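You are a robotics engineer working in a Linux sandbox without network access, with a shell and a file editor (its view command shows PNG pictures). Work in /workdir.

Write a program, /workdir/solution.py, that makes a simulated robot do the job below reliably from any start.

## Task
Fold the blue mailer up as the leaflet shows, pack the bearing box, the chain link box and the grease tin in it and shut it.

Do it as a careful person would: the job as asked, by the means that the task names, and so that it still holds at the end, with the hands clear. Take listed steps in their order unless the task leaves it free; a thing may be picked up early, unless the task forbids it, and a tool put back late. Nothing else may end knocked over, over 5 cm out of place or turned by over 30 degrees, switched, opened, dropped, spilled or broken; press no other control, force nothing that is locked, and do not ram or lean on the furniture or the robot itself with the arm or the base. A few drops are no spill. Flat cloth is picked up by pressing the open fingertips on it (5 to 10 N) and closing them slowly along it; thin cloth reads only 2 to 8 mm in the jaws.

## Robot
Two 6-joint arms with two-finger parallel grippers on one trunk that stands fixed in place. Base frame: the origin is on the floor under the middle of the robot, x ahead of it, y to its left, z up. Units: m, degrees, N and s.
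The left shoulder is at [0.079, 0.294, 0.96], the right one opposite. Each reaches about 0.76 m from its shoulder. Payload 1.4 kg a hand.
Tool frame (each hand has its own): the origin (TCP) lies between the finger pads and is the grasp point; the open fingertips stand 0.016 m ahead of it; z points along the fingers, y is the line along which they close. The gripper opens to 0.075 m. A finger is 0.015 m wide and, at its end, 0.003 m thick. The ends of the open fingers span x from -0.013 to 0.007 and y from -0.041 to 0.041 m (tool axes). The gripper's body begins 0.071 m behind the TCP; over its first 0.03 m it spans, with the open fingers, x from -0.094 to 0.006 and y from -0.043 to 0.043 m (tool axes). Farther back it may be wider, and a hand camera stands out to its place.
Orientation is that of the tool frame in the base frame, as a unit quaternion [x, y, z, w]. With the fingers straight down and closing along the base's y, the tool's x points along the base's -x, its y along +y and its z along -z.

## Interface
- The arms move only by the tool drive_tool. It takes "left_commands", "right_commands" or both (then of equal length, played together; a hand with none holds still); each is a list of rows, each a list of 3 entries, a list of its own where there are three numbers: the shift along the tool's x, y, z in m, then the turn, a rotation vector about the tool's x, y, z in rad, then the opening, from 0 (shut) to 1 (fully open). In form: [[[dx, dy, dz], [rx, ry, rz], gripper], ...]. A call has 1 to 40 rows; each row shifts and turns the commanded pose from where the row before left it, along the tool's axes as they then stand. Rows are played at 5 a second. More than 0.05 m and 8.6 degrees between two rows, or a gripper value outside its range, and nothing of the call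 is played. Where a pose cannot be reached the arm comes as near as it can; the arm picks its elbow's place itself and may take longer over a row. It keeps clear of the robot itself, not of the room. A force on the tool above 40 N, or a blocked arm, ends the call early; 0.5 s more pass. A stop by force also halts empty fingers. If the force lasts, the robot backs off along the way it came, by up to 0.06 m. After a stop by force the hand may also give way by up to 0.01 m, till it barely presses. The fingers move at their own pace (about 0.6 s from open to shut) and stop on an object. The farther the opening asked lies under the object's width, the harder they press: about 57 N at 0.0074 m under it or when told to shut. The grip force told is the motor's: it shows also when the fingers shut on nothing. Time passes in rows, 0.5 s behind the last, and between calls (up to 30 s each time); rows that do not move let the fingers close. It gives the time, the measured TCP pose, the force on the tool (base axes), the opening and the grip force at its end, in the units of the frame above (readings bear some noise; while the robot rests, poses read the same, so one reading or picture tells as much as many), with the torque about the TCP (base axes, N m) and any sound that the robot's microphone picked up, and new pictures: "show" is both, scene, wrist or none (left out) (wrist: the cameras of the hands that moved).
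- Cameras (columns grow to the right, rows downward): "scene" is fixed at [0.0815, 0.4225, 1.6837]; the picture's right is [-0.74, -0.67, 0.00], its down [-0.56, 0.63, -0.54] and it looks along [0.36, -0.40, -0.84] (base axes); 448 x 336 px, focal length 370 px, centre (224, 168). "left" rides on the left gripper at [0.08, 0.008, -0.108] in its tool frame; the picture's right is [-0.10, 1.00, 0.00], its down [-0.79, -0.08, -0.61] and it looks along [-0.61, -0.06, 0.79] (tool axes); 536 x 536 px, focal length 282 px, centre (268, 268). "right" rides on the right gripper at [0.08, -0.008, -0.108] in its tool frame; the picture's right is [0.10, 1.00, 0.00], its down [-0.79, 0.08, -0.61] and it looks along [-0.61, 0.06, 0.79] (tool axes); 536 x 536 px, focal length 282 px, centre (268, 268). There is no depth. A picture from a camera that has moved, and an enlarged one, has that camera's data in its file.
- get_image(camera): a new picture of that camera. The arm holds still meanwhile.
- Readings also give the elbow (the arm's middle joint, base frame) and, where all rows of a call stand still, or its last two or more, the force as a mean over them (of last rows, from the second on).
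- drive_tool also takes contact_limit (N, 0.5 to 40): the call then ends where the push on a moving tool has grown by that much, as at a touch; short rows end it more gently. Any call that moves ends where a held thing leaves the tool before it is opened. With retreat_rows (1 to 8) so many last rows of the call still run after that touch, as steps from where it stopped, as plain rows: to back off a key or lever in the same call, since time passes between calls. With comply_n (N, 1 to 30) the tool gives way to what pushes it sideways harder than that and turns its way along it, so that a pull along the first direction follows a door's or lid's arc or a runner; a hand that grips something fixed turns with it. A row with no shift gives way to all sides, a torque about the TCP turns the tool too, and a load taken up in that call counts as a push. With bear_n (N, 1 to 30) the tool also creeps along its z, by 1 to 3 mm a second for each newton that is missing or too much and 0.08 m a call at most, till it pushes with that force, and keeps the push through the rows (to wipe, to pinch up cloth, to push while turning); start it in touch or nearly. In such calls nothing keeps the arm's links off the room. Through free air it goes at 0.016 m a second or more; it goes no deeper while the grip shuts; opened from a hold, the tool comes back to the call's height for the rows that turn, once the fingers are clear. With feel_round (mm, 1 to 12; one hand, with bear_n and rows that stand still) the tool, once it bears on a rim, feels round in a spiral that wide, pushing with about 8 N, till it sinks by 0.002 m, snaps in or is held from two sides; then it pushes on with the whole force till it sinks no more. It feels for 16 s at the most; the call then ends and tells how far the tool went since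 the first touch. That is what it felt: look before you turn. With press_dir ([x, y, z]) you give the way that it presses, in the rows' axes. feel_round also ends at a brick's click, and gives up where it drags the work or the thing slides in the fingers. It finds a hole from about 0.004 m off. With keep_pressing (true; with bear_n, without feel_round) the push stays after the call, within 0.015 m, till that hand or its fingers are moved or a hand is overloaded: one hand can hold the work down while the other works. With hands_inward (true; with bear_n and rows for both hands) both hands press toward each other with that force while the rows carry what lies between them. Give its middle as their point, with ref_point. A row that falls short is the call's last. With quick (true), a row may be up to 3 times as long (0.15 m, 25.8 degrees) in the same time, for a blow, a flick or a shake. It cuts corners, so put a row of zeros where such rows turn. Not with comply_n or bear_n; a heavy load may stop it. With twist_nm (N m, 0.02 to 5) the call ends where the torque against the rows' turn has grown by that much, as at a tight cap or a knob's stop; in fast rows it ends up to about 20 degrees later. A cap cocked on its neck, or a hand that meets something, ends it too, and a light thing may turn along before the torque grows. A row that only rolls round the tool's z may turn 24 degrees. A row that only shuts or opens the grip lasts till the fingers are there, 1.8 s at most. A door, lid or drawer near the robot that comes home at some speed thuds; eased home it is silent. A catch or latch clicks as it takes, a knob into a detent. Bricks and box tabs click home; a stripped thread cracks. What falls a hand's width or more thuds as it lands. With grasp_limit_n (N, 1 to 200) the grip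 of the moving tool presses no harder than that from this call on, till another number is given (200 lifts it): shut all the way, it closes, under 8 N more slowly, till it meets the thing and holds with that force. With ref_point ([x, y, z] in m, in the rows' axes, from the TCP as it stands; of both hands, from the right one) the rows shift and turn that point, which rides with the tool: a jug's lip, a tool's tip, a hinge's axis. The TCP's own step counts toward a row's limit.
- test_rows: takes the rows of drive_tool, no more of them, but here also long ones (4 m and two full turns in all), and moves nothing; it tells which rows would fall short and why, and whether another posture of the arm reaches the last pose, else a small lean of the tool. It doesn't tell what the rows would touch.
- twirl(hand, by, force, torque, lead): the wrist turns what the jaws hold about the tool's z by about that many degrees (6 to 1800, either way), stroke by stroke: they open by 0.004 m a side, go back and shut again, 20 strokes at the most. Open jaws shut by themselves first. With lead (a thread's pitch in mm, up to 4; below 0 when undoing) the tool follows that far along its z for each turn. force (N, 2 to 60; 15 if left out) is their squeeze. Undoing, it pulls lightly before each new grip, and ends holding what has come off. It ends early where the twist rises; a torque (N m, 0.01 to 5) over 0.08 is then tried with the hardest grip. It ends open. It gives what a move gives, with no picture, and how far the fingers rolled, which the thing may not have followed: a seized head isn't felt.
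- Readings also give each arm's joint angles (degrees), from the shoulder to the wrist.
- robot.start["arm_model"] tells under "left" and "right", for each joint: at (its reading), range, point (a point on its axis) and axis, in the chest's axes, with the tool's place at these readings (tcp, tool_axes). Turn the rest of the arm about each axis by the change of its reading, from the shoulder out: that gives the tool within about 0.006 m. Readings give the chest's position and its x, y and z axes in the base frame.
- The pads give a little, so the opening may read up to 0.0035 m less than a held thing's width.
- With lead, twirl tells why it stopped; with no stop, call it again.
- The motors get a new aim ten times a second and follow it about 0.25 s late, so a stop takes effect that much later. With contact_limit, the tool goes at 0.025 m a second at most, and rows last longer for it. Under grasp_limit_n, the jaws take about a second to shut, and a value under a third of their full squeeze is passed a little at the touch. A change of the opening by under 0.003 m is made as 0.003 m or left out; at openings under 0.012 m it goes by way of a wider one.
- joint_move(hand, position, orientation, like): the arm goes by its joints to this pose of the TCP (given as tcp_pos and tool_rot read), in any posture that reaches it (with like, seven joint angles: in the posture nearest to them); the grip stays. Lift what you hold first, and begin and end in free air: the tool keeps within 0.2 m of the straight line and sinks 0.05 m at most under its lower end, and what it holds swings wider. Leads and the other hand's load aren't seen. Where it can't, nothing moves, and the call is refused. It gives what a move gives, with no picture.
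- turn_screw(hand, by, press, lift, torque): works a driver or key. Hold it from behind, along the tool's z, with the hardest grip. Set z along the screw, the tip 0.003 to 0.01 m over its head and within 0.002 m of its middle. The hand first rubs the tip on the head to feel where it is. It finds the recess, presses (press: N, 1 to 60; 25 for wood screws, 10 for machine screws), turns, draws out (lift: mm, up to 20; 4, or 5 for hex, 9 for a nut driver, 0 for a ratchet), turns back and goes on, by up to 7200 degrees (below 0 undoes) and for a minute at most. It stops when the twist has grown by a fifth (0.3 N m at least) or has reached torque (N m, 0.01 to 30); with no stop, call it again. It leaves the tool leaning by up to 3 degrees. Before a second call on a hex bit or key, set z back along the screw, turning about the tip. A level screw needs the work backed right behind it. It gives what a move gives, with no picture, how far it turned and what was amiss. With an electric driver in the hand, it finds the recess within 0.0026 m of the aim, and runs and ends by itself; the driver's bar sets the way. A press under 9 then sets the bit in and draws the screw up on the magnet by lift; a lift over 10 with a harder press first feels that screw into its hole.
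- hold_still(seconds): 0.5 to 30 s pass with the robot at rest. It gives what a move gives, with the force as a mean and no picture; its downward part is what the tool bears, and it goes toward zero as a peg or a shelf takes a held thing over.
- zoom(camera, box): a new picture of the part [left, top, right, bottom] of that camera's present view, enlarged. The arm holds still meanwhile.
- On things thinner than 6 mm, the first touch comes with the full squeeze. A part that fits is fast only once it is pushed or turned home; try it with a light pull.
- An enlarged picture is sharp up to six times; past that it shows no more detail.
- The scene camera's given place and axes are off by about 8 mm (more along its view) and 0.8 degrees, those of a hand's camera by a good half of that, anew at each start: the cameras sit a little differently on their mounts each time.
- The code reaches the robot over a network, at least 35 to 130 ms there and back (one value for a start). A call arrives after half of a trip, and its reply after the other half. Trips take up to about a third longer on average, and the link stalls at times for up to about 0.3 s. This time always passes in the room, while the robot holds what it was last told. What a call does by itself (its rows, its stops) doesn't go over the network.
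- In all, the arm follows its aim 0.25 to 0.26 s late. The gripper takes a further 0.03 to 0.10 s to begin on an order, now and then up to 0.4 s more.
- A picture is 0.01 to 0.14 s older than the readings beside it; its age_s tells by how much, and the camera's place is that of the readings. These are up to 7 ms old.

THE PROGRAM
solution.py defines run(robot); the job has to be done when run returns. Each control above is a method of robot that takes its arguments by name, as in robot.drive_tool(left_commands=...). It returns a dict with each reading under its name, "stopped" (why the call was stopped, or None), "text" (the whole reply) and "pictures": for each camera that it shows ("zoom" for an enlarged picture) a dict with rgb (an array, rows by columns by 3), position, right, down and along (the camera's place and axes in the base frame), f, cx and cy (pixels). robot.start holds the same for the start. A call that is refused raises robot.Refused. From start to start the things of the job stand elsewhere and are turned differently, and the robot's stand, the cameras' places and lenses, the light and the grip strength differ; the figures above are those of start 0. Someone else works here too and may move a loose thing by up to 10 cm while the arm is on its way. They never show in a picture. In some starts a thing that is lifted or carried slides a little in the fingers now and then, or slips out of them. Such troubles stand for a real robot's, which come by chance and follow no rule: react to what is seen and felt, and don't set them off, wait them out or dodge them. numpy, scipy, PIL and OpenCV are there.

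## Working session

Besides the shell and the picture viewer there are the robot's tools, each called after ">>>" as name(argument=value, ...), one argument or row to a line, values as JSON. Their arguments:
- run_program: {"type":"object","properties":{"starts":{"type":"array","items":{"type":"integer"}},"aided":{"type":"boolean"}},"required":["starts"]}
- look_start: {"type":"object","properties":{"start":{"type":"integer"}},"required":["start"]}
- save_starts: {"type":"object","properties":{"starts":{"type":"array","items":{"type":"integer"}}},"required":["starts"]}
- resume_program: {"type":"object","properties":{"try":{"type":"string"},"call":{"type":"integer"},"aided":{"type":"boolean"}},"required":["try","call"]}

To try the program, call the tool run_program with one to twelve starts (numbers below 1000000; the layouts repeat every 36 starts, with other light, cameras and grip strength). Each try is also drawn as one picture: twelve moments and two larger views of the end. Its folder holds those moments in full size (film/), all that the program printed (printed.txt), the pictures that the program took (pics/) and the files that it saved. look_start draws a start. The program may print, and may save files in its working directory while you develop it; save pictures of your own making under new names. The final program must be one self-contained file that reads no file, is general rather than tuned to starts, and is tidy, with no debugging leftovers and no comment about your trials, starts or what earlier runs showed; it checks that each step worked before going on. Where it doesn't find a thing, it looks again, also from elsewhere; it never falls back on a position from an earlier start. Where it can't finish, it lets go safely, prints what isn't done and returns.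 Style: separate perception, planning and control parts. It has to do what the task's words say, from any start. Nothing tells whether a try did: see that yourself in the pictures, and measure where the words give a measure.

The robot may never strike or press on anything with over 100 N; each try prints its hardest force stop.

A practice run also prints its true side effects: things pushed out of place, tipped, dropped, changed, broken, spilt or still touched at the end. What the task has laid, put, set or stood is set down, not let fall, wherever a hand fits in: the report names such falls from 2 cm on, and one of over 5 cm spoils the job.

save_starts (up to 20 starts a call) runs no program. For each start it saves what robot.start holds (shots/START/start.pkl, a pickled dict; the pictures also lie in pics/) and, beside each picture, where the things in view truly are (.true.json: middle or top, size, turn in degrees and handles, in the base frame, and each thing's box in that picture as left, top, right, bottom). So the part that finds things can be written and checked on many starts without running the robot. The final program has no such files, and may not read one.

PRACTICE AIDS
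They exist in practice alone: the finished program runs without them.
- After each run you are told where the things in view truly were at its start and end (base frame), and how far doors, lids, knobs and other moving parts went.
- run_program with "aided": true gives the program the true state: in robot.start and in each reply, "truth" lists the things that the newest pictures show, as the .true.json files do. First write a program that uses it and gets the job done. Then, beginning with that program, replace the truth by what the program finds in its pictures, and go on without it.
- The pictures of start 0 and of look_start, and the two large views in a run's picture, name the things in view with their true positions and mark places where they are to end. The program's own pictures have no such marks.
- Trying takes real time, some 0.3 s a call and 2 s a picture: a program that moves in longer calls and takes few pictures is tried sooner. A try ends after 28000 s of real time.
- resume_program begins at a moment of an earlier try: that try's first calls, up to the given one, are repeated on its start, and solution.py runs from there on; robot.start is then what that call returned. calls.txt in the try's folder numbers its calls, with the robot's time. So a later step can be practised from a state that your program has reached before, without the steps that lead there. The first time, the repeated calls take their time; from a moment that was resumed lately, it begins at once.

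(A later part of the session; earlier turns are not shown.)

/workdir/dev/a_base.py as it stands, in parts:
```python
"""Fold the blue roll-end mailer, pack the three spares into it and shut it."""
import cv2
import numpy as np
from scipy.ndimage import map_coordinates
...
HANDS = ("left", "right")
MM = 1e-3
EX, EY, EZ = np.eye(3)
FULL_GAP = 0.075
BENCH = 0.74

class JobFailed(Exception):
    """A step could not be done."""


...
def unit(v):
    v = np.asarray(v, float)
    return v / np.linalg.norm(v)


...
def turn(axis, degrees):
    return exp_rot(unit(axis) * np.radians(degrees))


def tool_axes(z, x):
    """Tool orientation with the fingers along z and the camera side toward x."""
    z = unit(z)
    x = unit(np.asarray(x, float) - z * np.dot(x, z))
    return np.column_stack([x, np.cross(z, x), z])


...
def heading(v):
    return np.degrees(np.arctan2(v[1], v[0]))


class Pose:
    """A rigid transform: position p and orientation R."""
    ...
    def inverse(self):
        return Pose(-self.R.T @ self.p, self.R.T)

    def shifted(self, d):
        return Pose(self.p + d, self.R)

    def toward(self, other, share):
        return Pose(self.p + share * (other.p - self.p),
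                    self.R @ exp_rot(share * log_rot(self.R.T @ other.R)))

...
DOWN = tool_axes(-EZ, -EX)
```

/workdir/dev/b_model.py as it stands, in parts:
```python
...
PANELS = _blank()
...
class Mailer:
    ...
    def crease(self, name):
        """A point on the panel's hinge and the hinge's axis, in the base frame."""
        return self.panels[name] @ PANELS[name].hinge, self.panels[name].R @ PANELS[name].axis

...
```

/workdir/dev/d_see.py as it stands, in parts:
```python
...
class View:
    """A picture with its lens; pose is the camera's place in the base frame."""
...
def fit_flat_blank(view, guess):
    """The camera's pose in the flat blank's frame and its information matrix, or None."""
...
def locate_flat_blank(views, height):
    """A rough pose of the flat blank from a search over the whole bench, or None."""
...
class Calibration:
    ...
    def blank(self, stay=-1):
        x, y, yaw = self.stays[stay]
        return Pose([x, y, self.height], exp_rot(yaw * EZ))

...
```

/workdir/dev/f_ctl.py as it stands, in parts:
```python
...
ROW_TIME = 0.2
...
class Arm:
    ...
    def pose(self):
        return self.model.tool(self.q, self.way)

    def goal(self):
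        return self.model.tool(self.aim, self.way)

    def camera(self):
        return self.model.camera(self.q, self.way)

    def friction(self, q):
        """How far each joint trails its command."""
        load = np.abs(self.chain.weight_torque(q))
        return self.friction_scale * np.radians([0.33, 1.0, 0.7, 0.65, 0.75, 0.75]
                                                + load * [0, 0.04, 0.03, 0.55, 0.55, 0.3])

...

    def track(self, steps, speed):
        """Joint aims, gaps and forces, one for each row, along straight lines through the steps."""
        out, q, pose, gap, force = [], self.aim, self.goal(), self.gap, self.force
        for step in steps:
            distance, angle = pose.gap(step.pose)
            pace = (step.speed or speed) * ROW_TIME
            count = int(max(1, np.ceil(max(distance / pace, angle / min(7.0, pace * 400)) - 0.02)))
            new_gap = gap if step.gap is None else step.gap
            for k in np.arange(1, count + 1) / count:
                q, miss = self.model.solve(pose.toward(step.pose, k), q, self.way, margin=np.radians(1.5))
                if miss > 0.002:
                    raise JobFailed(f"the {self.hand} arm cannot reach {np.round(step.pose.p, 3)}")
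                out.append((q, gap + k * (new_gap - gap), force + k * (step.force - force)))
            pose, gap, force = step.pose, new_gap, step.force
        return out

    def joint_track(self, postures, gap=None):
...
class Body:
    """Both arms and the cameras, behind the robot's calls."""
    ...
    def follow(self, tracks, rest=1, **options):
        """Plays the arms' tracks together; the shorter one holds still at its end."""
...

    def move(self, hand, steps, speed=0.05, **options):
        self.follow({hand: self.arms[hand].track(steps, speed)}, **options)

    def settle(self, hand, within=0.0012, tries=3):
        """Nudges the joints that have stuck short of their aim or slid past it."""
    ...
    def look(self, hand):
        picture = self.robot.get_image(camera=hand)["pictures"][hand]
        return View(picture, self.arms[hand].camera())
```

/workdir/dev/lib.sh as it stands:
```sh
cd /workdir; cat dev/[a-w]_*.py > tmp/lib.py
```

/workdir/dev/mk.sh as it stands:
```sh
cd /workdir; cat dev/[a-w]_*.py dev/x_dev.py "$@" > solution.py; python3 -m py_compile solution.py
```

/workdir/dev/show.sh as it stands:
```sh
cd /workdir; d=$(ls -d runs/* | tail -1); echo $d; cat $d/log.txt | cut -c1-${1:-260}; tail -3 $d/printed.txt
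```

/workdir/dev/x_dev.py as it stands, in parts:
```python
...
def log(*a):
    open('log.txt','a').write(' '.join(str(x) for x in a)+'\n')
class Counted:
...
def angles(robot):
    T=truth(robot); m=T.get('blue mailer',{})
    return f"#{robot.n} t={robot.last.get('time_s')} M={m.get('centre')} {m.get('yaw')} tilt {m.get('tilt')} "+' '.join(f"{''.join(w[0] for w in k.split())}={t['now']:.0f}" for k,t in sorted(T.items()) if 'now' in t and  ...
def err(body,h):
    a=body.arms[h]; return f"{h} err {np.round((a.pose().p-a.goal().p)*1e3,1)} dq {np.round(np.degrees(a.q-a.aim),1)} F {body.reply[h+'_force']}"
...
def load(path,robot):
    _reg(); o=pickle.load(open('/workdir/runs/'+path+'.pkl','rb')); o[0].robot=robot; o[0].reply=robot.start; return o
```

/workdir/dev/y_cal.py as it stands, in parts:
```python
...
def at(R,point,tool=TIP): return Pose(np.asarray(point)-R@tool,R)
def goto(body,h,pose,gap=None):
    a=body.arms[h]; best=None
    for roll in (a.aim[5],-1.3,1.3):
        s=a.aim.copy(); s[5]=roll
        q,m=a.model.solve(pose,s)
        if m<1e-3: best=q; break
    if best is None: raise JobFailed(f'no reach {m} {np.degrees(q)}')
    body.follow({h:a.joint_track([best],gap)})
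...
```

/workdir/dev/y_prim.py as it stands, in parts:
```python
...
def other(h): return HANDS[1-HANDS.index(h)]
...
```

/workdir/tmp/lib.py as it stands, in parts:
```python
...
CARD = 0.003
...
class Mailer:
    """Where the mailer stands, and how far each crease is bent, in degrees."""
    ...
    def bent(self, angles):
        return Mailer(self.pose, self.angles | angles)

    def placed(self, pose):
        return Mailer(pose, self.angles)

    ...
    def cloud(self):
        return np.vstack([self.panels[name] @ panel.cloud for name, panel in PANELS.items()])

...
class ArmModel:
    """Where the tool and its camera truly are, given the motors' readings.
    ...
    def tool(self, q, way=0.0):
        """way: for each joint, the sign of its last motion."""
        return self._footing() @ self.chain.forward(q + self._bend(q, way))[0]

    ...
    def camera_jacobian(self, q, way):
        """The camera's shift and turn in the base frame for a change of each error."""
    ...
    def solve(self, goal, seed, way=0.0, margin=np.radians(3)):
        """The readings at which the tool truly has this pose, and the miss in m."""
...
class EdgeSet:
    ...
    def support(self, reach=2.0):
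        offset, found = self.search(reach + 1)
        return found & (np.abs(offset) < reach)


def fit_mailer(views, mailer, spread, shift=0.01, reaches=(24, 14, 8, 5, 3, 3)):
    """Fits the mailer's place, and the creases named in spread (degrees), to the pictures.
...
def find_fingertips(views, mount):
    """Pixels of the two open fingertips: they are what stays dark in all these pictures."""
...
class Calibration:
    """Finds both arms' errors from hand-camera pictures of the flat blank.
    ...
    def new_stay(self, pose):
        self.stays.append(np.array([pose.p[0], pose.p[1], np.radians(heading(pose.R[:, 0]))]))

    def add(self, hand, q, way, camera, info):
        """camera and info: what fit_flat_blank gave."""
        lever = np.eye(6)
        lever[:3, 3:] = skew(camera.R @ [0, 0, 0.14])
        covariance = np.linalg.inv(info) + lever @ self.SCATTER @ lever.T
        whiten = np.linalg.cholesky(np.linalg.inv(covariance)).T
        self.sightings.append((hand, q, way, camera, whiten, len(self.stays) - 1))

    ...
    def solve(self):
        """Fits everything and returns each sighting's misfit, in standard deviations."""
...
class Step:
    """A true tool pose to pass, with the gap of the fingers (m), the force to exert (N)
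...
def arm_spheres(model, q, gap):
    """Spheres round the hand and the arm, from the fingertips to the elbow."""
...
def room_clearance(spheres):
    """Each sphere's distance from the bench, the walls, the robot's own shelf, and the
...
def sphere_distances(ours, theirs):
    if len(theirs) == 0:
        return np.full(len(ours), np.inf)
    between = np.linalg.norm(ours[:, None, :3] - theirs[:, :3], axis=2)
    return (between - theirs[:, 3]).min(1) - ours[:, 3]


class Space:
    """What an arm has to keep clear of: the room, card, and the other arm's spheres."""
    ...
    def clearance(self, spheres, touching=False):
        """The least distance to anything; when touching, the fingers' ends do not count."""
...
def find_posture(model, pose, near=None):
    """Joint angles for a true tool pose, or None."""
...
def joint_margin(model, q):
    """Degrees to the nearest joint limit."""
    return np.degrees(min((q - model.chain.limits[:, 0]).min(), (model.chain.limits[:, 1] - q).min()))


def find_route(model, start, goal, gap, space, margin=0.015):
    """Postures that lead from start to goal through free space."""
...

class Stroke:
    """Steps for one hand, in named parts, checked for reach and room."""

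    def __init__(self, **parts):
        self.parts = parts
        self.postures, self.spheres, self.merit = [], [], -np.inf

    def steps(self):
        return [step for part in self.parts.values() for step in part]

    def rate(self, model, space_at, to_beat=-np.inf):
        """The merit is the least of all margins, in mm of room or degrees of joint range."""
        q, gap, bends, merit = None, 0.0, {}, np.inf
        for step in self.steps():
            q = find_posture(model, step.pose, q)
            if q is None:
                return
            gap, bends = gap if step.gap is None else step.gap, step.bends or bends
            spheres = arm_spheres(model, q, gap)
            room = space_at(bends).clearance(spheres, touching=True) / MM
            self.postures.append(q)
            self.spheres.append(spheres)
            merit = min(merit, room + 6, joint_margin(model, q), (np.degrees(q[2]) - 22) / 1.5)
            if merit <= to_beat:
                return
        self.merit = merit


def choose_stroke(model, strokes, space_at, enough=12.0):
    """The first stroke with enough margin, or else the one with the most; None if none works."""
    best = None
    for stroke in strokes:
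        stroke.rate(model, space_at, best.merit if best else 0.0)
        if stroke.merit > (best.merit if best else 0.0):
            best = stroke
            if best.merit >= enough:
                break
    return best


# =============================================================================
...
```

```bash
cd /workdir; python3 - <<'E'
import re
s=open('dev/f_ctl.py').read()
s=s.replace('''    def friction(self, q):''','''    def spheres(self):
        return arm_spheres(self.model, self.aim, self.gap)

    def friction(self, q):''')
s=s.replace('''        return View(picture, self.arms[hand].camera())
''','''        blockers = [arm_spheres(arm.model, arm.q, arm.gap) for arm in self.arms.values()]
        return View(picture, self.arms[hand].camera(), np.vstack(blockers))
''')
open('dev/f_ctl.py','w').write(s)
s=open('dev/a_base.py').read()
s=s.replace('''class JobFailed''','''def other(hand):
    return HANDS[1 - HANDS.index(hand)]


class JobFailed''')
open('dev/a_base.py','w').write(s)
E
cat > dev/e12.py <<'E'
def run(robot):
    robot=Counted(robot,35); body,cal=load('010_start22/c0',robot); B=cal.blank()
    h='left'; arm=body.arms[h]
    log('B',B.p,heading(B.R[:,0]))
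    for xy,yaw,F,dyaw,dp in (((0,.125),90,8,15,(0,0)),((0,.125),90,5,-15,(.02,.03)),((-.088,0),0,8,15,(0,0)),((-.088,.09),0,8,-15,(0,-.02)),((0,.16),0,8,15,(0,0))):
        R=B.R@turn(EZ,yaw)@DOWN
        p=at(R,B@[*xy,0])
        goto(body,h,p.shifted(.05*EZ),.075)
        body.move(h,[Step(p.shifted(.006*EZ))]); body.settle(h)
        body.move(h,[Step(p,speed=.02),Step(p,force=-F/2*EZ),Step(p,force=-F*EZ)])
        steps=[]
        for k in np.linspace(0,1,6)[1:]:
            steps.append(Step(Pose(p.p+k*np.r_[dp,0],turn(EZ,dyaw*k)@p.R),force=-F*EZ+(.55*F*unit(np.r_[dp,0]) if any(dp) else 0)))
        body.move(h,steps,speed=.03,rest=2); e=err(body,h); got=arm.pose()
        body.move(h,[Step(steps[-1].pose),Step(steps[-1].pose.shifted(.1*EZ))],rest=4)
        v=body.look(h)
        M=got@p.inverse()@B; M=Pose([*M.p[:2],B.p[2]],turn(EZ,heading(M.R[:,0])))
        g=locate_flat_blank([v],.743) or M
        f=fit_flat_blank(v,g.inverse()@v.pose)
        N=v.pose@f[0].inverse(); N=Pose([*N.p[:2],B.p[2]],turn(EZ,heading(N.R[:,0])))
        log(xy,F,'hand turned %.1f blank %.1f'%(heading(M.R[:,0])-heading(B.R[:,0]),heading(N.R[:,0])-heading(B.R[:,0])),'slip',(N@[*xy,0]-M@[*xy,0])*1e3,N.p,heading(N.R[:,0]),angles(robot),e)
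        B=N
E
sh dev/mk.sh dev/y_cal.py dev/e12.py
```

```text
(no output)
```

>>> resume_program(
  try="010_start22",
  call=35,
  aided=true,
)

```text
start 22: the program ran to its end; ended at 150 s after 43 calls; force stops 0; side effects: none; picture: runs/021_start22/film.png
truly, at the start (base frame, m): blue mailer middle [0.364, 0.139, 0.741], turned -87.0 degrees; bearing box middle [0.376, -0.298, 0.752], turned -177.0 degrees; blue mailer inside top [0.368, 0.14, 0.743], turned -87.0 degrees; chain link box middle [0.377, -0.224, 0.752], turned 176.0 degrees; grease tin middle [0.378, -0.152, 0.753], turned 180.0 degrees; blue mailer right front ear middle [0.283, 0.021, 0.741], turned to -0.0 degrees (shut 90.0, open 0.0); blue mailer front wall middle [0.277, 0.135, 0.741], turned to 0.0 degrees (shut 90.0, open 0.0); blue mailer right outer wall middle [0.37, 0.015, 0.741], turned to -0.0 degrees (shut 90.0, open 0.0); blue mailer right wall top middle [0.372, -0.02, 0.741], turned to 0.0 degrees (shut 90.0, open 0.0); blue mailer right back ear middle [0.456, 0.029, 0.741], turned to 0.0 degrees (shut 90.0, open 0.0); blue mailer back wall middle [0.452, 0.143, 0.741], turned to -0.0 degrees (shut 90.0, open 0.0); blue mailer right inner wall middle [0.373, -0.054, 0.741], turned to 0.0 degrees (shut 90.0, open 0.0); blue mailer left front ear middle [0.272, 0.25, 0.741], turned to -0.0 degrees (shut 90.0, open 0.0); blue mailer left outer wall middle [0.358, 0.264, 0.741], turned to -0.0 degrees (shut 90.0, open 0.0); spares tray middle [0.377, -0.224, 0.745], turned 180.0 degrees; blue mailer left back ear middle [0.445, 0.258, 0.741], turned to 0.0 degrees (shut 90.0, open 0.0)
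truly, at the end (base frame, m): blue mailer middle [0.365, 0.14, 0.742], turned -98.0 degrees; bearing box middle [0.376, -0.298, 0.752], turned -177.0 degrees; blue mailer inside top [0.369, 0.139, 0.743], turned -98.0 degrees; chain link box middle [0.377, -0.224, 0.752], turned 176.0 degrees; grease tin middle [0.378, -0.152, 0.753], turned 180.0 degrees; blue mailer left wall top middle [0.386, 0.298, 0.742], turned to 0.0 degrees (shut 90.0, open 0.0); blue mailer left inner wall middle [0.391, 0.332, 0.742], turned to -0.0 degrees (shut 90.0, open 0.0); blue mailer left outer wall middle [0.381, 0.264, 0.742], turned to -0.0 degrees (shut 90.0, open 0.0); blue mailer left front ear middle [0.294, 0.265, 0.742], turned to 0.0 degrees (shut 90.0, open 0.0); blue mailer left back ear middle [0.466, 0.242, 0.742], turned to 0.0 degrees (shut 90.0, open 0.0); blue mailer front wall middle [0.278, 0.151, 0.742], turned to 0.0 degrees (shut 90.0, open 0.0); blue mailer back wall middle [0.452, 0.128, 0.742], turned to -0.0 degrees (shut 90.0, open 0.0); blue mailer left lid wing middle [0.552, 0.221, 0.742], turned to 0.0 degrees (shut 90.0, open 0.0); blue mailer lid middle [0.538, 0.117, 0.742], turned to 0.0 degrees (shut 90.0, open 0.0); blue mailer right outer wall middle [0.349, 0.016, 0.742], turned to 0.0 degrees (shut 90.0, open 0.0); blue mailer right front ear middle [0.264, 0.037, 0.742], turned to 0.0 degrees (shut 90.0, open 0.0)
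truly, parts that move: blue mailer right front ear turns from 90 (shut) to 0 (open) degrees: -0 at the start, -0 to -0 on the way, 0 at the end; blue mailer front wall turns from 90 (shut) to 0 (open) degrees: 0 at the start, 0 to 0 on the way, 0 at the end; blue mailer right outer wall turns from 90 (shut) to 0 (open) degrees: -0 at the start, -0 to -0 on the way, 0 at the end; blue mailer right wall top turns from 90 (shut) to 0 (open) degrees: 0 at the start, 0 to 0 on the way, 0 at the end; blue mailer right back ear turns from 90 (shut) to 0 (open) degrees: 0 at the start, 0 to 0 on the way, 0 at the end; blue mailer back wall turns from 90 (shut) to 0 (open) degrees: -0 at the start, -0 to -0 on the way, -0 at the end; blue mailer right inner wall turns from 90 (shut) to 0 (open) degrees: 0 at the start, 0 to 0 on the way, -0 at the end; blue mailer left front ear turns from 90 (shut) to 0 (open) degrees: -0 at the start, -0 to -0 on the way, 0 at the end
```

```bash
cd /workdir; sh dev/show.sh 330
```

```text
runs/021_start22
B [0.3591 0.1344 0.743 ] 1.8533508656541753
(0, 0.125) 8 hand turned 13.7 blank 0.1 slip [3.1555 8.9377 0.    ] [0.3597 0.1366 0.743 ] 1.9243695502151583 #44 t=None M=[0.364, 0.14, 0.742] -87.0 tilt 0  left err [-1.7 -6.2  0.6] dq [ 0.2 -0.3  0.9 -1.2 -1.7 -0.6] F [1.3, -2.2, 4.9]
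(0, 0.125) 5 hand turned -15.2 blank -6.2 slip [ -1.6371 -12.313    0.    ] [0.3672 0.1537 0.743 ] -4.233647019732337 #53 t=None M=[0.371, 0.16, 0.742] -94.0 tilt 0  left err [2.6 1.9 0.2] dq [ 0.1  0.  -0.3 -0.1  0.7  0.1] F [-4.3, -2.8, 6.6]
(-0.088, 0) 8 hand turned 13.9 blank 0.1 slip [9.1518 1.5268 0.    ] [0.3665 0.155  0.743 ] -4.138043642506403 #61 t=None M=[0.372, 0.16, 0.742] -94.0 tilt 0  left err [-8.6  0.6  0.5] dq [ 0.4 -0.6  1.1  0.2 -0.6 -0.4] F [-0.9, -1.2, 6.4]
(-0.088, 0.09) 8 hand turned -13.2 blank -4.0 slip [3.8387 3.8401 0.    ] [0.3595 0.1351 0.743 ] -8.111238093263285 #69 t=None M=[0.365, 0.14, 0.742] -98.0 tilt 0  left err [-3.3  0.6  0. ] dq [-0.5 -0.   0.2  0.5 -0.5  0.9] F [-2.1, 6.5, 10.9]
(0, 0.16) 8 hand turned 12.9 blank -0.3 slip [ 8.0491 -2.6858  0.    ] [0.3588 0.1332 0.743 ] -8.385681452420451 #78 t=None M=[0.365, 0.14, 0.742] -98.0 tilt 0  left err [-7.   2.5  0.1] dq [-0.3 -0.4  0.9  0.4 -0.1 -1.7] F [2.4, -1.0, 8.5]
```

```bash
cd /workdir; python3 - <<'E'
s=open('dev/e_plan.py').read()
i=s.index('class Stroke:')
s=s[:i]+'''class Stroke:
    """Steps for one hand, in named parts, checked for reach and room."""

    def __init__(self, **parts):
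        self.parts = parts
        self.postures, self.spheres, self.merit = [], [], -np.inf

    def steps(self):
        return [step for part in self.parts.values() for step in part]

    def rate(self, model, space_at, to_beat=-np.inf):
        """The merit is the least of all margins, in mm of room or degrees of joint range."""
        q, gap, bends, merit = None, 0.0, {}, np.inf
        for step in self.steps():
            q = find_posture(model, step.pose, q)
            if q is None:
                return
            gap, bends = gap if step.gap is None else step.gap, step.bends or bends
            spheres = arm_spheres(model, q, gap)
            room = space_at(bends).clearance(spheres, touching=True) / MM
            self.postures.append(q)
            self.spheres.append(spheres)
            merit = min(merit, room + 6, joint_margin(model, q), (np.degrees(q[2]) - 22) / 1.5)
            if merit <= to_beat:
                return
        self.merit = merit

    def swept(self):
        """Spheres round all the room that the arm takes on its way."""
        spheres = np.vstack(self.spheres)
        return spheres[np.unique(np.round(spheres / 0.004), axis=0, return_index=True)[1]]


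def spaces(mailer, others=np.zeros((0, 4))):
    """Gives the Space for any bends of this mailer."""
    known = {}

    def space_at(bends):
        key = tuple(bends.items())
        if key not in known:
            known[key] = Space(mailer.bent(bends).cloud(), others)
        return known[key]
    return space_at


def choose_stroke(model, mailer, designs, space_at, enough=12.0):
    """Of these ways to do a thing, the first with enough margin, or else the one with the most.

    A design makes a stroke for a mailer; the stroke returned keeps its design. None if none works."""
    best = None
    for design in designs:
        stroke = design(mailer)
        stroke.design = design
        stroke.rate(model, space_at, best.merit if best else 0.0)
        if stroke.merit > (best.merit if best else 0.0):
            best = stroke
            if best.merit >= enough:
                break
    return best


'''
open('dev/e_plan.py','w').write(s)
s=open('dev/a_base.py').read()
s=s.replace('import cv2\n','from functools import partial\nfrom itertools import product\n\nimport cv2\n')
open('dev/a_base.py','w').write(s)
E
cat > dev/e_strokes.py <<'E'
# =============================================================================
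# Planning: what the hands do
# =============================================================================

TIP = np.array([0, 0, 0.016])
SHOULDERS = {"left": np.array([0.06, 0.3, 0.96]), "right": np.array([0.06, -0.3, 0.96])}
PARKED = np.radians([-35, 0, 95, 80, 90, 0])
WORK_PLACE = Pose([0.41, 0.24, BENCH + CARD])


def at(R, point, tool_point=TIP):
    """The tool pose that has this point of the tool at that place."""
    return Pose(np.asarray(point) - R @ tool_point, R)


def leaning(hand, point, lean, sway=0.0, roll=0.0):
    """Fingers down, then leant away from the shoulder, swayed sideways and rolled."""
    return turn(EZ, heading(point - SHOULDERS[hand])) @ turn(EY, -lean) @ turn(EX, sway) @ turn(EZ, roll) @ DOWN


def lowest_corner(R):
    """The point of the shut fingertips that meets a level face first."""
    return TIP - np.clip(8 * R[2], -1, 1) * [0.0055, 0.0028, 0]


def survey_postures(model, hand, blank, count, chance):
    """Postures that look at the flat blank and together tell most about the arm's errors."""
    postures = []
    for _ in range(3000):
        point = blank.p + chance.uniform([-0.15, -0.2, 0.07], [0.12, 0.15, 0.18])
        R = leaning(hand, point, *chance.uniform([-15, -35, -100], [55, 35, 100]))
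        camera, sight = Pose(point, R) @ model.mount.p, R @ unit([-0.33, 0, 0.9])
        if sight[2] > -0.65 or camera[2] < 0.86 or camera[0] < 0.24 or point[0] < 0.28 or point[1] < -0.03:
            continue
        if np.linalg.norm(camera + sight * (blank.p[2] - camera[2]) / sight[2] - blank @ [0.03, 0, 0]) > 0.11:
            continue
        q, miss = model.solve(Pose(point, R), model.chain.home, margin=np.radians(8))
        if miss < 1e-4 and room_clearance(arm_spheres(model, q, FULL_GAP)).min() > 0.025:
            postures.append(q)
            if len(postures) == 50:
                break
    weights = np.diag([2000] * 3 + [300] * 3)
    lessons = [weights @ model.camera_jacobian(q, np.zeros(6)) * ArmModel.SPREAD for q in postures]
    known, chosen = np.eye(30), []
    for _ in range(min(count, len(postures))):
        k = int(np.argmax([np.linalg.slogdet(known + lesson.T @ lesson)[1] for lesson in lessons]))
        known += lessons[k].T @ lessons[k]
        lessons.pop(k)
        chosen.append(postures.pop(k))
    return sorted(chosen, key=lambda q: q[5])


def press_stroke(hand, spot, attitude, force, mailer, goal=None):
    """Shut fingertips press on a flat part of the mailer; with a goal, they drag it there."""
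    point = mailer.pose @ spot
    R = leaning(hand, point, *attitude)
    down = at(R, point, lowest_corner(R))
    parts = {"approach": [Step(down.shifted(0.05 * EZ), gap=0.0), Step(down.shifted(0.008 * EZ))],
             "press": [Step(down, speed=0.02), Step(down, force=-force / 2 * EZ), Step(down, force=-force * EZ)]}
    if goal is not None:
        path = np.array([mailer.pose.toward(goal, k) @ spot for k in np.linspace(0, 1, 9)])
        parts["drag"] = [Step(down.shifted(b - point), force=force * (0.5 * (b - a) / (np.linalg.norm(b - a) + 2e-4) - EZ))
                         for a, b in zip(path, path[1:])]
    return Stroke(**parts)


def press_designs(hand, spots, force, **more):
    attitudes = sorted(product((0, 15, 28, 40), (0, -20, 20, -35, 35), (0, -45, 45, -90, 90)),
                       key=lambda a: a[0] + 1.2 * abs(a[1]) + abs(a[2]) / 6)
    return [partial(press_stroke, hand, np.r_[spot, 0] * MM, attitude, force, **more)
            for spot in spots for attitude in attitudes]


E
cat > dev/g_job.py <<'E'
# =============================================================================
# The job
# =============================================================================

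class Job:
    def __init__(self, robot):
        self.body = Body(robot)
        self.arms = self.body.arms
        self.mailer = None

    # ---- moving about ----

    def go(self, hand, posture, gap=None, rest=1):
        """Takes an arm through free space to a posture."""
        arm = self.arms[hand]
        space = Space(self.mailer.cloud(), self.arms[other(hand)].spheres())
        route = find_route(arm.model, arm.aim, posture, max(arm.gap, gap or 0.0), space)
        self.body.follow({hand: arm.joint_track(route, gap)}, rest=rest)

    def let_go(self, hand):
        """Takes the pressure off a hand that holds the mailer down, and lifts it."""
        arm = self.arms[hand]
        if arm.force.any():
            pose = arm.goal()
            self.body.move(hand, [Step(pose, force=arm.force / 2), Step(pose), Step(pose.shifted(0.04 * EZ))], rest=4)

    def park(self, hand):
        self.let_go(hand)
        self.go(hand, PARKED * ([-1, 1, 1, 1, 1, 1] if hand == "left" else 1))

    # ---- the flat blank ----

    def calibrate(self):
        blank = locate_flat_blank([View(p) for p in self.body.reply["pictures"].values()], BENCH + CARD)
        self.mailer = Mailer(blank)
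        calibration = Calibration({hand: arm.model for hand, arm in self.arms.items()}, BENCH + CARD)
        calibration.new_stay(blank)
        chance = np.random.default_rng(0)
        for hand in HANDS:
            arm, views = self.arms[hand], []
            self.park(other(hand))
            for posture in survey_postures(arm.model, hand, self.mailer.pose, 8, chance):
                self.go(hand, posture, FULL_GAP, rest=4)
                views.append(self.body.look(hand))
                fit = fit_flat_blank(views[-1], calibration.blank().inverse() @ views[-1].pose)
                if fit is None:
                    log('nofit')
                    continue
                calibration.add(hand, arm.q.copy(), arm.way.copy(), *fit)
                calibration.solve()
                self.mailer = Mailer(calibration.blank())
            tips = find_fingertips(views, arm.model.mount)
            if tips is not None:
                calibration.tips[hand] = views[0], tips
            log(hand, tips is not None, np.round(calibration.solve(), 1))
        self.mailer = Mailer(calibration.blank())

    def observe(self, spread=None, hands=HANDS, shift=0.01):
        views = [self.body.look(hand) for hand in hands]
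        self.mailer, edge_sets = fit_mailer(views, self.mailer, spread or {}, shift)
        report(self, views, edge_sets, spread)

    def drag(self, goal, spots):
        """Both hands press on the mailer and slide it to the goal."""
        strokes, taken = {}, np.zeros((0, 4))
        for hand in HANDS[::-1]:
            stroke = choose_stroke(self.arms[hand].model, self.mailer,
                                   press_designs(hand, spots[hand], 8, goal=goal), spaces(self.mailer, taken))
            if stroke is None:
                raise JobFailed("the mailer is out of reach")
            strokes[hand], taken = stroke, stroke.spheres[0]
            log(hand, stroke.design.args[1:3], stroke.merit)
        for hand, stroke in strokes.items():
            self.go(hand, stroke.postures[0], 0.0, rest=4)
        self.observe()
        strokes = {hand: stroke.design(self.mailer) for hand, stroke in strokes.items()}
        for part in ("approach", "press", "drag"):
            self.body.move_both({hand: stroke.parts[part] for hand, stroke in strokes.items()})
        self.mailer = self.mailer.placed(goal)
        for hand in HANDS:
            self.let_go(hand)
        self.observe()


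E
python3 - <<'E'
s=open('/workdir/dev/f_ctl.py').read()
s=s.replace('''    def move(self, hand, steps, speed=0.05, **options):
        self.follow({hand: self.arms[hand].track(steps, speed)}, **options)
''','''    def move(self, hand, steps, speed=0.04, **options):
        """One hand goes through its steps; if the other holds the work down, it leans against the push."""
        tracks, holder = {hand: self.arms[hand].track(steps, speed)}, self.arms[other(hand)]
        if holder.force.any() and any(force.any() for _, _, force in tracks[hand]) or holder.force[:2].any():
            tracks[holder.hand] = [(holder.aim, holder.gap, np.r_[-0.8 * force[:2], holder.force[2]])
                                   for _, _, force in tracks[hand]]
        self.follow(tracks, **options)

    def move_both(self, steps, speed=0.04, **options):
        """Both hands go through their steps, keeping pace with each other."""
        counts = np.max([self.arms[hand].row_counts(steps[hand], speed) for hand in HANDS], 0)
        self.follow({hand: self.arms[hand].track(steps[hand], speed, counts) for hand in HANDS}, **options)
''')
s=s.replace('''    def track(self, steps, speed):
        """Joint aims, gaps and forces, one for each row, along straight lines through the steps."""
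        out, q, pose, gap, force = [], self.aim, self.goal(), self.gap, self.force
        for step in steps:
            distance, angle = pose.gap(step.pose)
            pace = (step.speed or speed) * ROW_TIME
            count = int(max(1, np.ceil(max(distance / pace, angle / min(7.0, pace * 400)) - 0.02)))
''','''    def row_counts(self, steps, speed):
        counts, pose = [], self.goal()
        for step in steps:
            distance, angle = pose.gap(step.pose)
            pace, pose = (step.speed or speed) * ROW_TIME, step.pose
            counts.append(int(max(1, np.ceil(max(distance / pace, angle / min(7.0, pace * 400)) - 0.02))))
        return counts

    def track(self, steps, speed, counts=None):
        """Joint aims, gaps and forces, one for each row, along straight lines through the steps."""
        out, q, pose, gap, force = [], self.aim, self.goal(), self.gap, self.force
        for step, count in zip(steps, self.row_counts(steps, speed) if counts is None else counts):
''')
open('/workdir/dev/f_ctl.py','w').write(s)
E
cat > dev/x_dev.py <<'E'
import pickle, time, os, sys, types, traceback
np.set_printoptions(precision=4, suppress=True, linewidth=200)
def log(*a):
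    open('log.txt','a').write(' '.join(str(x) for x in a)+'\n')
class Counted:
    def __init__(s,robot,n=0): s._r=robot; s.n=n; s.start=robot.start; s.Refused=robot.Refused; s.T={}; s.t=0; s._up(robot.start)
    def _up(s,r):
        s.t=r.get('time_s',s.t)
        if r.get('truth'): s.T={t['name'].replace('blue mailer ',''):t for t in r['truth']}
    def __getattr__(s,k):
        if k.startswith('_'): raise AttributeError(k)
        f=getattr(s._r,k)
        def g(**kw):
            s.n+=1; r=f(**kw); s._up(r)
            snd=[l for l in r.get('text','').split('\n') if 'sound' in l.lower() or 'click' in l.lower()]
            if snd: log('   SOUND',s.n,snd,[k for k in r if 'sound' in k or 'hear' in k])
            return r
        return g
TN={'front wall':'front','back wall':'back','lid':'lid','tuck flap':'tuck'}
for _s in ('left','right'):
    for _a,_b in (('front ear','ear_front'),('back ear','ear_back'),('outer wall','outer'),('wall top','top'),('inner wall','inner'),('lid wing','wing')): TN[_s+' '+_a]=_b+'_'+_s
def short(n): return n.replace('_left','L').replace('_right','R').replace('ear_front','ef').replace('ear_back','eb')
def true_angles(robot): return {TN.get(k,k):t['now'] for k,t in robot.T.items() if 'now' in t}
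def angles(robot):
    m=robot.T.get('blue mailer',{})
    return f"#{robot.n} M={m.get('centre')} {m.get('yaw',-90)+90} t{m.get('tilt')} "+' '.join(f"{short(k)}={v:.0f}" for k,v in sorted(true_angles(robot).items()) if abs(v)>0.6)
def err(body,h):
    a=body.arms[h]; return f"{h} err {np.round((a.pose().p-a.goal().p)*1e3,1)} F {body.reply[h+'_force']}"
def report(job,views,edge_sets,spread):
    r=job.body.robot; M=job.mailer; T=true_angles(r)
    sup=[f"{e.support().sum()}/{len(e.points)}" for e in edge_sets]
    log(f"  see#{r.n}",np.round(M.pose.p[:2],4),'%.1f'%heading(M.pose.R[:,0]),*sup,*[f"{short(n)}={M.angles[n]:.0f}({T.get(n,np.nan):.0f})" for n in spread or {}],'|',angles(r).split(' ',1)[1] if r.T else '')
    _reg(); pickle.dump(([(dict(rgb=v.rgb,f=v.f,cx=v.centre[0],cy=v.centre[1]),v.pose.p,v.pose.R,v.blockers) for v in views],M.pose.p,M.pose.R,M.angles,r.T),open(f'see{r.n:03d}.pkl','wb'))
def _reg():
    m=types.ModuleType('<run_path>'); m.__dict__.update(globals()); sys.modules['<run_path>']=m
def save(name,job):
    _reg(); body=job.body; r,rep=body.robot,body.reply; body.robot=None; body.reply=None
    pickle.dump((job,r.n),open(name+'.pkl','wb')); body.robot,body.reply=r,rep; log('CHECKPOINT',name,r.n,'t',r.t)
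def load(path,robot):
    _reg(); job,n=pickle.load(open('/workdir/runs/'+path+'.pkl','rb')); job.body.robot=Counted(robot,n); job.body.reply=robot.start; return job
def guarded(f):
    def run(robot):
        try: f(robot)
        except Exception: log(traceback.format_exc()[-900:])
    return run
E
cat > dev/e12.py <<'E'
@guarded
def run(robot):
    job=Job(Counted(robot)); job.calibrate(); save('c0',job)
    for k in range(2):
        job.drag(WORK_PLACE,{'left':[(20,125),(0,125),(0,70)],'right':[(20,-125),(0,-125),(0,-70)]})
        d,a=job.mailer.pose.gap(WORK_PLACE)
        if d<.008 and a<2: break
    save('c1',job)
E
cat > dev/show.sh <<'E'
cd /workdir; n=$(ls runs | tail -1 | cut -c1-3); for d in runs/${n}_*; do echo "== $d"; cut -c1-${1:-260} $d/log.txt | grep -v "${2:-^@@@}"; grep -v '^$' $d/printed.txt | tail -3; done
E
python3 -c "
import sys; sys.path.insert(0,'tmp')
import subprocess; subprocess.run('sh dev/lib.sh',shell=True)
from lib import *
import pickle
st=pickle.load(open('shots/0/start.pkl','rb'))
for h in HANDS:
    m=ArmModel(st,h); q=PARKED*([-1,1,1,1,1,1] if h=='left' else 1); print(m.tool(q).p, m.chain.axes[0], np.degrees(m.chain.home))
"; sh dev/mk.sh dev/e12.py
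```

```text
[0.25999863 0.15974152 1.01651562] [ 0.  0. -1.] [17.75 15.36 90.38 74.   90.59 17.28]
[ 0.25996771 -0.44027236  1.01642238] [0. 0. 1.] [-28.77   5.54  90.31  83.42  90.6  -28.19]
```

```bash
cd /workdir; sed -i 's/self.go(hand, PARKED \* (.*$/self.go(hand, PARKED)/' dev/g_job.py; sh dev/mk.sh dev/e12.py
```

```text
(no output)
```

>>> run_program(
  starts=[0,14],
  aided=true,
)

```text
start 0: the program ran to its end; ended at 122 s after 57 calls; force stops 0; side effects: none; picture: runs/022_start0/film.png
truly, at the start (base frame, m): blue mailer middle [0.488, 0.246, 0.741], turned -85.0 degrees; bearing box middle [0.511, -0.099, 0.752], turned -27.0 degrees; blue mailer inside top [0.492, 0.246, 0.743], turned -85.0 degrees; chain link box middle [0.473, -0.162, 0.752], turned -34.0 degrees; grease tin middle [0.436, -0.224, 0.753], turned -31.0 degrees; blue mailer front wall middle [0.401, 0.238, 0.741], turned to 0.0 degrees (shut 90.0, open 0.0); blue mailer right front ear middle [0.412, 0.124, 0.741], turned to -0.0 degrees (shut 90.0, open 0.0); blue mailer left front ear middle [0.392, 0.353, 0.741], turned to -0.0 degrees (shut 90.0, open 0.0); blue mailer right outer wall middle [0.499, 0.121, 0.741], turned to -0.0 degrees (shut 90.0, open 0.0); blue mailer right wall top middle [0.502, 0.087, 0.741], turned to 0.0 degrees (shut 90.0, open 0.0); blue mailer left outer wall middle [0.477, 0.37, 0.741], turned to -0.0 degrees (shut 90.0, open 0.0); blue mailer right inner wall middle [0.505, 0.053, 0.741], turned to 0.0 degrees (shut 90.0, open 0.0); blue mailer back wall middle [0.576, 0.254, 0.741], turned to -0.0 degrees (shut 90.0, open 0.0); blue mailer left wall top middle [0.474, 0.405, 0.741], turned to 0.0 degrees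 (shut 90.0, open 0.0); blue mailer right back ear middle [0.584, 0.139, 0.741], turned to 0.0 degrees (shut 90.0, open 0.0); blue mailer left inner wall middle [0.471, 0.439, 0.741], turned to 0.0 degrees (shut 90.0, open 0.0)
truly, at the end (base frame, m): blue mailer middle [0.422, 0.241, 0.742], turned -87.0 degrees; blue mailer inside top [0.426, 0.241, 0.743], turned -87.0 degrees; blue mailer right outer wall middle [0.429, 0.116, 0.741], turned to -0.0 degrees (shut 90.0, open 0.0); blue mailer right wall top middle [0.431, 0.081, 0.742], turned to 0.1 degrees (shut 90.0, open 0.0); blue mailer left outer wall middle [0.416, 0.366, 0.741], turned to -0.0 degrees (shut 90.0, open 0.0); blue mailer left wall top middle [0.414, 0.4, 0.742], turned to 0.1 degrees (shut 90.0, open 0.0); blue mailer right inner wall middle [0.433, 0.047, 0.742], turned to -0.0 degrees (shut 90.0, open 0.0); blue mailer left back ear middle [0.503, 0.36, 0.742], turned to 0.0 degrees (shut 90.0, open 0.0); blue mailer left inner wall middle [0.412, 0.435, 0.742], turned to -0.0 degrees (shut 90.0, open 0.0); blue mailer right back ear middle [0.515, 0.131, 0.742], turned to 0.0 degrees (shut 90.0, open 0.0); blue mailer right front ear middle [0.342, 0.121, 0.742], turned to 0.0 degrees (shut 90.0, open 0.0); blue mailer left front ear middle [0.33, 0.351, 0.742], turned to 0.0 degrees (shut 90.0, open 0.0); blue mailer back wall middle [0.51, 0.246, 0.741], turned to -0.0 degrees (shut 90.0, open 0.0); blue mailer front wall middle [0.335, 0.236, 0.742], turned to 0.0 degrees (shut 90.0, open 0.0); blue mailer right lid wing middle [0.603, 0.145, 0.742], turned to 0.0 degrees (shut 90.0, open 0.0); blue mailer lid middle [0.597, 0.25, 0.741], turned to 0.0 degrees (shut 90.0, open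 0.0)
truly, parts that move: blue mailer front wall turns from 90 (shut) to 0 (open) degrees: 0 at the start, 0 to 0 on the way, 0 at the end; blue mailer right front ear turns from 90 (shut) to 0 (open) degrees: -0 at the start, -0 to -0 on the way, 0 at the end; blue mailer left front ear turns from 90 (shut) to 0 (open) degrees: -0 at the start, -0 to -0 on the way, 0 at the end; blue mailer right outer wall turns from 90 (shut) to 0 (open) degrees: -0 at the start, -0 to -0 on the way, -0 at the end; blue mailer right wall top turns from 90 (shut) to 0 (open) degrees: 0 at the start, 0 to 0.1 on the way, 0.1 at the end; blue mailer left outer wall turns from 90 (shut) to 0 (open) degrees: -0 at the start, -0 to -0 on the way, -0 at the end; blue mailer right inner wall turns from 90 (shut) to 0 (open) degrees: 0 at the start, 0 to 0 on the way, -0 at the end; blue mailer back wall turns from 90 (shut) to 0 (open) degrees: -0 at the start, -0 to -0 on the way, -0 at the end

start 14: the program ran to its end; ended at 115 s after 56 calls; force stops 0; side effects: none; picture: runs/022_start14/film.png
truly, at the start (base frame, m): blue mailer middle [0.395, 0.088, 0.741], turned -96.0 degrees; bearing box middle [0.472, -0.389, 0.752], turned -177.0 degrees; blue mailer inside top [0.399, 0.088, 0.743], turned -96.0 degrees; chain link box middle [0.474, -0.315, 0.752], turned 176.0 degrees; grease tin middle [0.476, -0.243, 0.753], turned 179.0 degrees; blue mailer front wall middle [0.307, 0.097, 0.741], turned to 0.0 degrees (shut 90.0, open 0.0); blue mailer right front ear middle [0.296, -0.017, 0.741], turned to -0.0 degrees (shut 90.0, open 0.0); blue mailer right outer wall middle [0.381, -0.036, 0.741], turned to -0.0 degrees (shut 90.0, open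 0.0); blue mailer left front ear middle [0.321, 0.212, 0.741], turned to -0.0 degrees (shut 90.0, open 0.0); blue mailer right wall top middle [0.378, -0.071, 0.741], turned to 0.0 degrees (shut 90.0, open 0.0); blue mailer right inner wall middle [0.374, -0.105, 0.741], turned to 0.0 degrees (shut 90.0, open 0.0); blue mailer left outer wall middle [0.408, 0.212, 0.741], turned to -0.0 degrees (shut 90.0, open 0.0); blue mailer back wall middle [0.482, 0.079, 0.741], turned to -0.0 degrees (shut 90.0, open 0.0); blue mailer right back ear middle [0.469, -0.035, 0.741], turned to 0.0 degrees (shut 90.0, open 0.0); blue mailer left wall top middle [0.411, 0.247, 0.741], turned to 0.0 degrees (shut 90.0, open 0.0); spares tray middle [0.474, -0.315, 0.745], turned 179.0 degrees
truly, at the end (base frame, m): blue mailer middle [0.408, 0.238, 0.742], turned -90.0 degrees; bearing box middle [0.472, -0.389, 0.752], turned -177.0 degrees; blue mailer inside top [0.412, 0.238, 0.743], turned -90.0 degrees; chain link box middle [0.474, -0.315, 0.752], turned 176.0 degrees; grease tin middle [0.476, -0.243, 0.753], turned 179.0 degrees; blue mailer right outer wall middle [0.408, 0.113, 0.741], turned to -0.0 degrees (shut 90.0, open 0.0); blue mailer left outer wall middle [0.409, 0.363, 0.741], turned to -0.0 degrees (shut 90.0, open 0.0); blue mailer right wall top middle [0.408, 0.078, 0.742], turned to 0.1 degrees (shut 90.0, open 0.0); blue mailer left wall top middle [0.409, 0.398, 0.742], turned to 0.1 degrees (shut 90.0, open 0.0); blue mailer right inner wall middle [0.408, 0.044, 0.742], turned to 0.0 degrees (shut 90.0, open 0.0); blue mailer right back ear middle [0.495, 0.122, 0.742], turned to 0.1 degrees (shut 90.0, open 0.0); blue mailer left inner wall middle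 [0.409, 0.432, 0.742], turned to -0.0 degrees (shut 90.0, open 0.0); blue mailer left back ear middle [0.495, 0.352, 0.742], turned to 0.0 degrees (shut 90.0, open 0.0); blue mailer right front ear middle [0.321, 0.123, 0.742], turned to 0.0 degrees (shut 90.0, open 0.0); blue mailer left front ear middle [0.322, 0.353, 0.742], turned to 0.0 degrees (shut 90.0, open 0.0); blue mailer back wall middle [0.497, 0.237, 0.742], turned to -0.0 degrees (shut 90.0, open 0.0)
truly, parts that move: blue mailer front wall turns from 90 (shut) to 0 (open) degrees: 0 at the start, 0 to 0 on the way, 0 at the end; blue mailer right front ear turns from 90 (shut) to 0 (open) degrees: -0 at the start, -0 to -0 on the way, 0 at the end; blue mailer right outer wall turns from 90 (shut) to 0 (open) degrees: -0 at the start, -0 to -0 on the way, -0 at the end; blue mailer left front ear turns from 90 (shut) to 0 (open) degrees: -0 at the start, -0 to -0 on the way, 0 at the end; blue mailer right wall top turns from 90 (shut) to 0 (open) degrees: 0 at the start, 0 to 0.1 on the way, 0.1 at the end; blue mailer right inner wall turns from 90 (shut) to 0 (open) degrees: 0 at the start, 0 to 0 on the way, 0 at the end; blue mailer left outer wall turns from 90 (shut) to 0 (open) degrees: -0 at the start, -0 to -0 on the way, -0 at the end; blue mailer back wall turns from 90 (shut) to 0 (open) degrees: -0 at the start, -0 to -0 on the way, -0 at the end
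```

```bash
cd /workdir; sh dev/show.sh 330
```

```text
== runs/022_start0
left True [0.9 0.7 1.  0.7 0.6 0.9 0.9 0.6]
right True [0.9 0.7 1.  0.7 0.6 0.9 0.9 0.6 0.7 0.9 2.1 0.6 1.8 0.5 0.6 0.5]
CHECKPOINT c0 35 t 81.9
right (array([ 0.02 , -0.125,  0.   ]), (40, 0, 0)) 15.600072855533291
left (array([0.02 , 0.125, 0.   ]), (0, 0, 0)) 27.529703527598986
  see#39 [0.4802 0.2425] 4.2 170/191 207/216 | M=[0.488, 0.246, 0.741] 5.0 t0 
  see#46 [0.4149 0.2379] 2.8 144/169 200/213 | M=[0.423, 0.241, 0.742] 3.0 t0 
right (array([ 0.02 , -0.125,  0.   ]), (28, 0, 0)) 24.557825404247538
left (array([0.02 , 0.125, 0.   ]), (0, 0, 0)) 35.992204245067526
  see#50 [0.4154 0.2375] 2.6 156/178 217/226 | M=[0.423, 0.241, 0.742] 3.0 t0 
  see#57 [0.4141 0.2384] 2.4 147/169 218/232 | M=[0.422, 0.241, 0.742] 3.0 t0 
CHECKPOINT c1 57 t 121.3
== runs/022_start14
left True [0.7 0.8 0.8 0.4 0.5 0.6 0.8 0.4]
right True [0.7 0.8 0.8 0.4 0.5 0.6 0.8 0.4 0.7 0.8 0.7 0.5 0.6 0.4 0.8 0.5]
CHECKPOINT c0 34 t 73.8
right (array([ 0.02 , -0.125,  0.   ]), (15, 0, -90)) 12.190098671775026
left (array([0.02 , 0.125, 0.   ]), (0, 0, 0)) 35.68234712620464
  see#38 [0.399  0.0878] -6.1 168/188 186/194 | M=[0.395, 0.088, 0.741] -6.0 t0 
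  see#45 [0.4151 0.2248] -0.3 151/163 158/165 | M=[0.411, 0.226, 0.742] 0.0 t0 
right (array([ 0.02 , -0.125,  0.   ]), (28, 0, 0)) 29.513207276461475
left (array([0.02 , 0.125, 0.   ]), (0, 0, 0)) 35.99410737305576
  see#49 [0.4152 0.2249] -0.5 151/172 223/231 | M=[0.411, 0.226, 0.742] 0.0 t0 
  see#56 [0.4125 0.2371] -0.2 143/165 227/235 | M=[0.408, 0.238, 0.742] 0.0 t0 
CHECKPOINT c1 56 t 115.2
```

```bash
cd /workdir; cat >> dev/e_strokes.py <<'E'
class Swing:
    """Polar coordinates about a crease, at some distance along it."""

    def __init__(self, mailer, name, along=0.0):
        hinge, self.axis = mailer.crease(name)
        self.up = mailer.panels[PANELS[name].parent].R[:, 2]
        self.out = np.cross(self.up, self.axis)
        self.centre = hinge + along * self.axis

    def radial(self, angle):
        return np.cos(np.radians(angle)) * self.out + np.sin(np.radians(angle)) * self.up

    def point(self, angle, radius, ahead=0.0):
        return self.centre + radius * self.radial(angle) + ahead * self.radial(angle + 90)


def pusher(way, lean, tilt, flip):
    """Orientation of shut fingers that push along a level way with their flat side, and
    their foremost corner. They point ahead by tilt, and sideways, off the robot, by lean."""
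    side = np.cross(EZ, way)
    side *= np.sign(side @ [1, 0.3, 0])
    z = unit(side * np.sin(np.radians(lean)) - EZ * np.cos(np.radians(lean)) + way * np.tan(np.radians(tilt)))
    x = np.cross(way, z)
    R = tool_axes(z, x * np.sign(x @ side) * flip)
    return R, np.array([lowest_corner(R)[0], 0.003 * np.sign(R[:, 1] @ way), TIP[2]])


def lift_stroke(name, along, length, lean, flip, mailer, top=48, push=6.0):
    """Takes a flap up off the bench by friction: the fingers push on its edge as they rise."""
    swing = Swing(mailer, name, along)
    R, corner = pusher(-swing.out, lean, -4, flip)

    def step(angle, beyond, height, force=0.0, **more):
        return Step(at(R, swing.point(angle, length + beyond) + height * EZ, corner),
                    force=-force * swing.radial(angle), **more)

    return Stroke(
        approach=[step(0, 0.004, 0.04, gap=0.0), step(0, 0.004, 0.005)],
        work=[step(0, 0.004, -0.0035, speed=0.015), step(0, -0.002, -0.0035, push, speed=0.01),
              step(0, -0.002, -0.002, push, speed=0.003)]
        + [step(a, -0.002, -0.0015, push, bends={name: a}) for a in np.linspace(0, top, top // 3 + 1)[1:]],
        leave=[step(top, 0.004, 0), step(top - 10, 0.012, 0, bends={name: rest_angle(top)}), step(top - 10, 0.02, 0.02)])


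def rest_angle(overbend):
    return 0.56 * (overbend - 10)


def tip_over_stroke(name, along, length, top, lean, flip, mailer):
    """Gets behind the edge of a flap that stands off the bench, and pushes it over."""
    swing, now = Swing(mailer, name, along), mailer.angles[name]
    R, corner = pusher(-swing.out, lean, -4, flip)

    def step(point, angle, force=(0, 0, 0), **more):
        return Step(at(R, point, corner), force=force, bends={name: angle}, **more)

    def under_edge(angle, beyond=0.0):
        point = swing.point(angle, length) + beyond * swing.out
        return point - EZ * min(0.012, point[2] - swing.centre[2] - 0.003)

    rest = rest_angle(top)
    return Stroke(
        approach=[step(under_edge(now, 0.012) + 0.045 * EZ, now, gap=0.0), step(under_edge(now, 0.012), now)],
        work=[step(under_edge(a), a, -2 * swing.radial(a)) for a in np.linspace(now, 90, 9)]
        + [step(swing.point(a, length - 0.014), a, a / 70 * swing.radial(a + 90))
           for a in np.linspace(95, top, 2 + int(top - 95) // 10)],
        leave=[step(swing.point(a, length - 0.014), max(a, rest)) for a in np.linspace(top, min(rest - 15, 85), 7)]
        + [step(swing.point(min(rest - 15, 85), length + 0.02) + 0.005 * swing.out, rest)])


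E
python3 - <<'E'
s=open('/workdir/dev/g_job.py').read()
s=s.replace('''    # ---- the flat blank ----
''','''    def plan(self, hand, designs, others=np.zeros((0, 4))):
        stroke = choose_stroke(self.arms[hand].model, self.mailer, designs, spaces(self.mailer, others))
        if stroke is None:
            raise JobFailed(f"the {hand} hand has no room to work")
        log('plan', hand, stroke.design.func.__name__, stroke.design.args, '%.1f' % stroke.merit)
        return stroke

    def hold_down(self, hand, spots, force, work):
        """Presses the mailer on the bench, out of the way of the other hand's stroke."""
        arm = self.arms[hand]
        states = {tuple(step.bends.items()) for step in work.steps() if step.bends}
        card = np.vstack([self.mailer.bent(dict(bends)).cloud() for bends in states | {()}])
        space = Space(card, work.swept())
        stroke = choose_stroke(arm.model, self.mailer, press_designs(hand, spots, force), lambda _: space)
        if stroke is None:
            raise JobFailed(f"the {hand} hand has no room to hold the mailer down")
        log('hold', hand, stroke.design.args[1:3], '%.1f' % stroke.merit)
        self.let_go(hand)
        if sphere_distances(stroke.swept(), self.arms[other(hand)].spheres()).min() < 0.03:
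            self.park(other(hand))
        self.go(hand, stroke.postures[0], 0.0)
        self.body.move(hand, stroke.parts["approach"])
        self.body.settle(hand)
        self.body.move(hand, stroke.parts["press"])

    def perform(self, hand, stroke, watch):
        """Goes to the stroke's beginning, looks again, and does it as the mailer then stands."""
        self.let_go(hand)
        self.go(hand, stroke.postures[0], stroke.steps()[0].gap, rest=4)
        self.observe(watch, [hand])
        stroke = stroke.design(self.mailer)
        for name, steps in stroke.parts.items():
            self.body.move(hand, steps, rest=4 if name == "leave" else 1)
            if name == "approach":
                self.body.settle(hand)
            log('   ', name, err(self.body, hand), angles(self.body.robot))
        self.mailer = self.mailer.bent([step.bends for step in stroke.steps() if step.bends][-1])
        self.observe(watch)

    # ---- the flat blank ----
''')
s=s.replace('''            stroke = choose_stroke(self.arms[hand].model, self.mailer,
                                   press_designs(hand, spots[hand], 8, goal=goal), spaces(self.mailer, taken))
            if stroke is None:
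                raise JobFailed("the mailer is out of reach")
            strokes[hand], taken = stroke, stroke.spheres[0]
            log(hand, stroke.design.args[1:3], stroke.merit)
''','''            strokes[hand] = self.plan(hand, press_designs(hand, spots[hand], 8, goal=goal), taken)
            taken = strokes[hand].spheres[0]
''')
open('/workdir/dev/g_job.py','w').write(s)
E
cat > dev/e13.py <<'E'
def front_test(job):
    L=.0626
    s=job.plan('left',[partial(lift_stroke,'front',y,L,lean,flip) for y in (.05,) for lean in (-15,0,-25,15) for flip in (-1,1)])
    job.hold_down('right',[(30,-10),(30,-40),(10,-60)],18,s)
    job.perform('left',s,{'front':15})
    for top in (130,178):
        s=job.plan('left',[partial(tip_over_stroke,'front',y,L,top,lean,flip) for y in (.05,.065) for lean in (-15,0,-25,15) for flip in (-1,1)],job.arms['right'].spheres())
        job.perform('left',s,{'front':15})
@guarded
def run(robot):
    job=load('022_start0/c1',robot); front_test(job)
E
sh dev/mk.sh dev/e13.py
```

```text
(no output)
```

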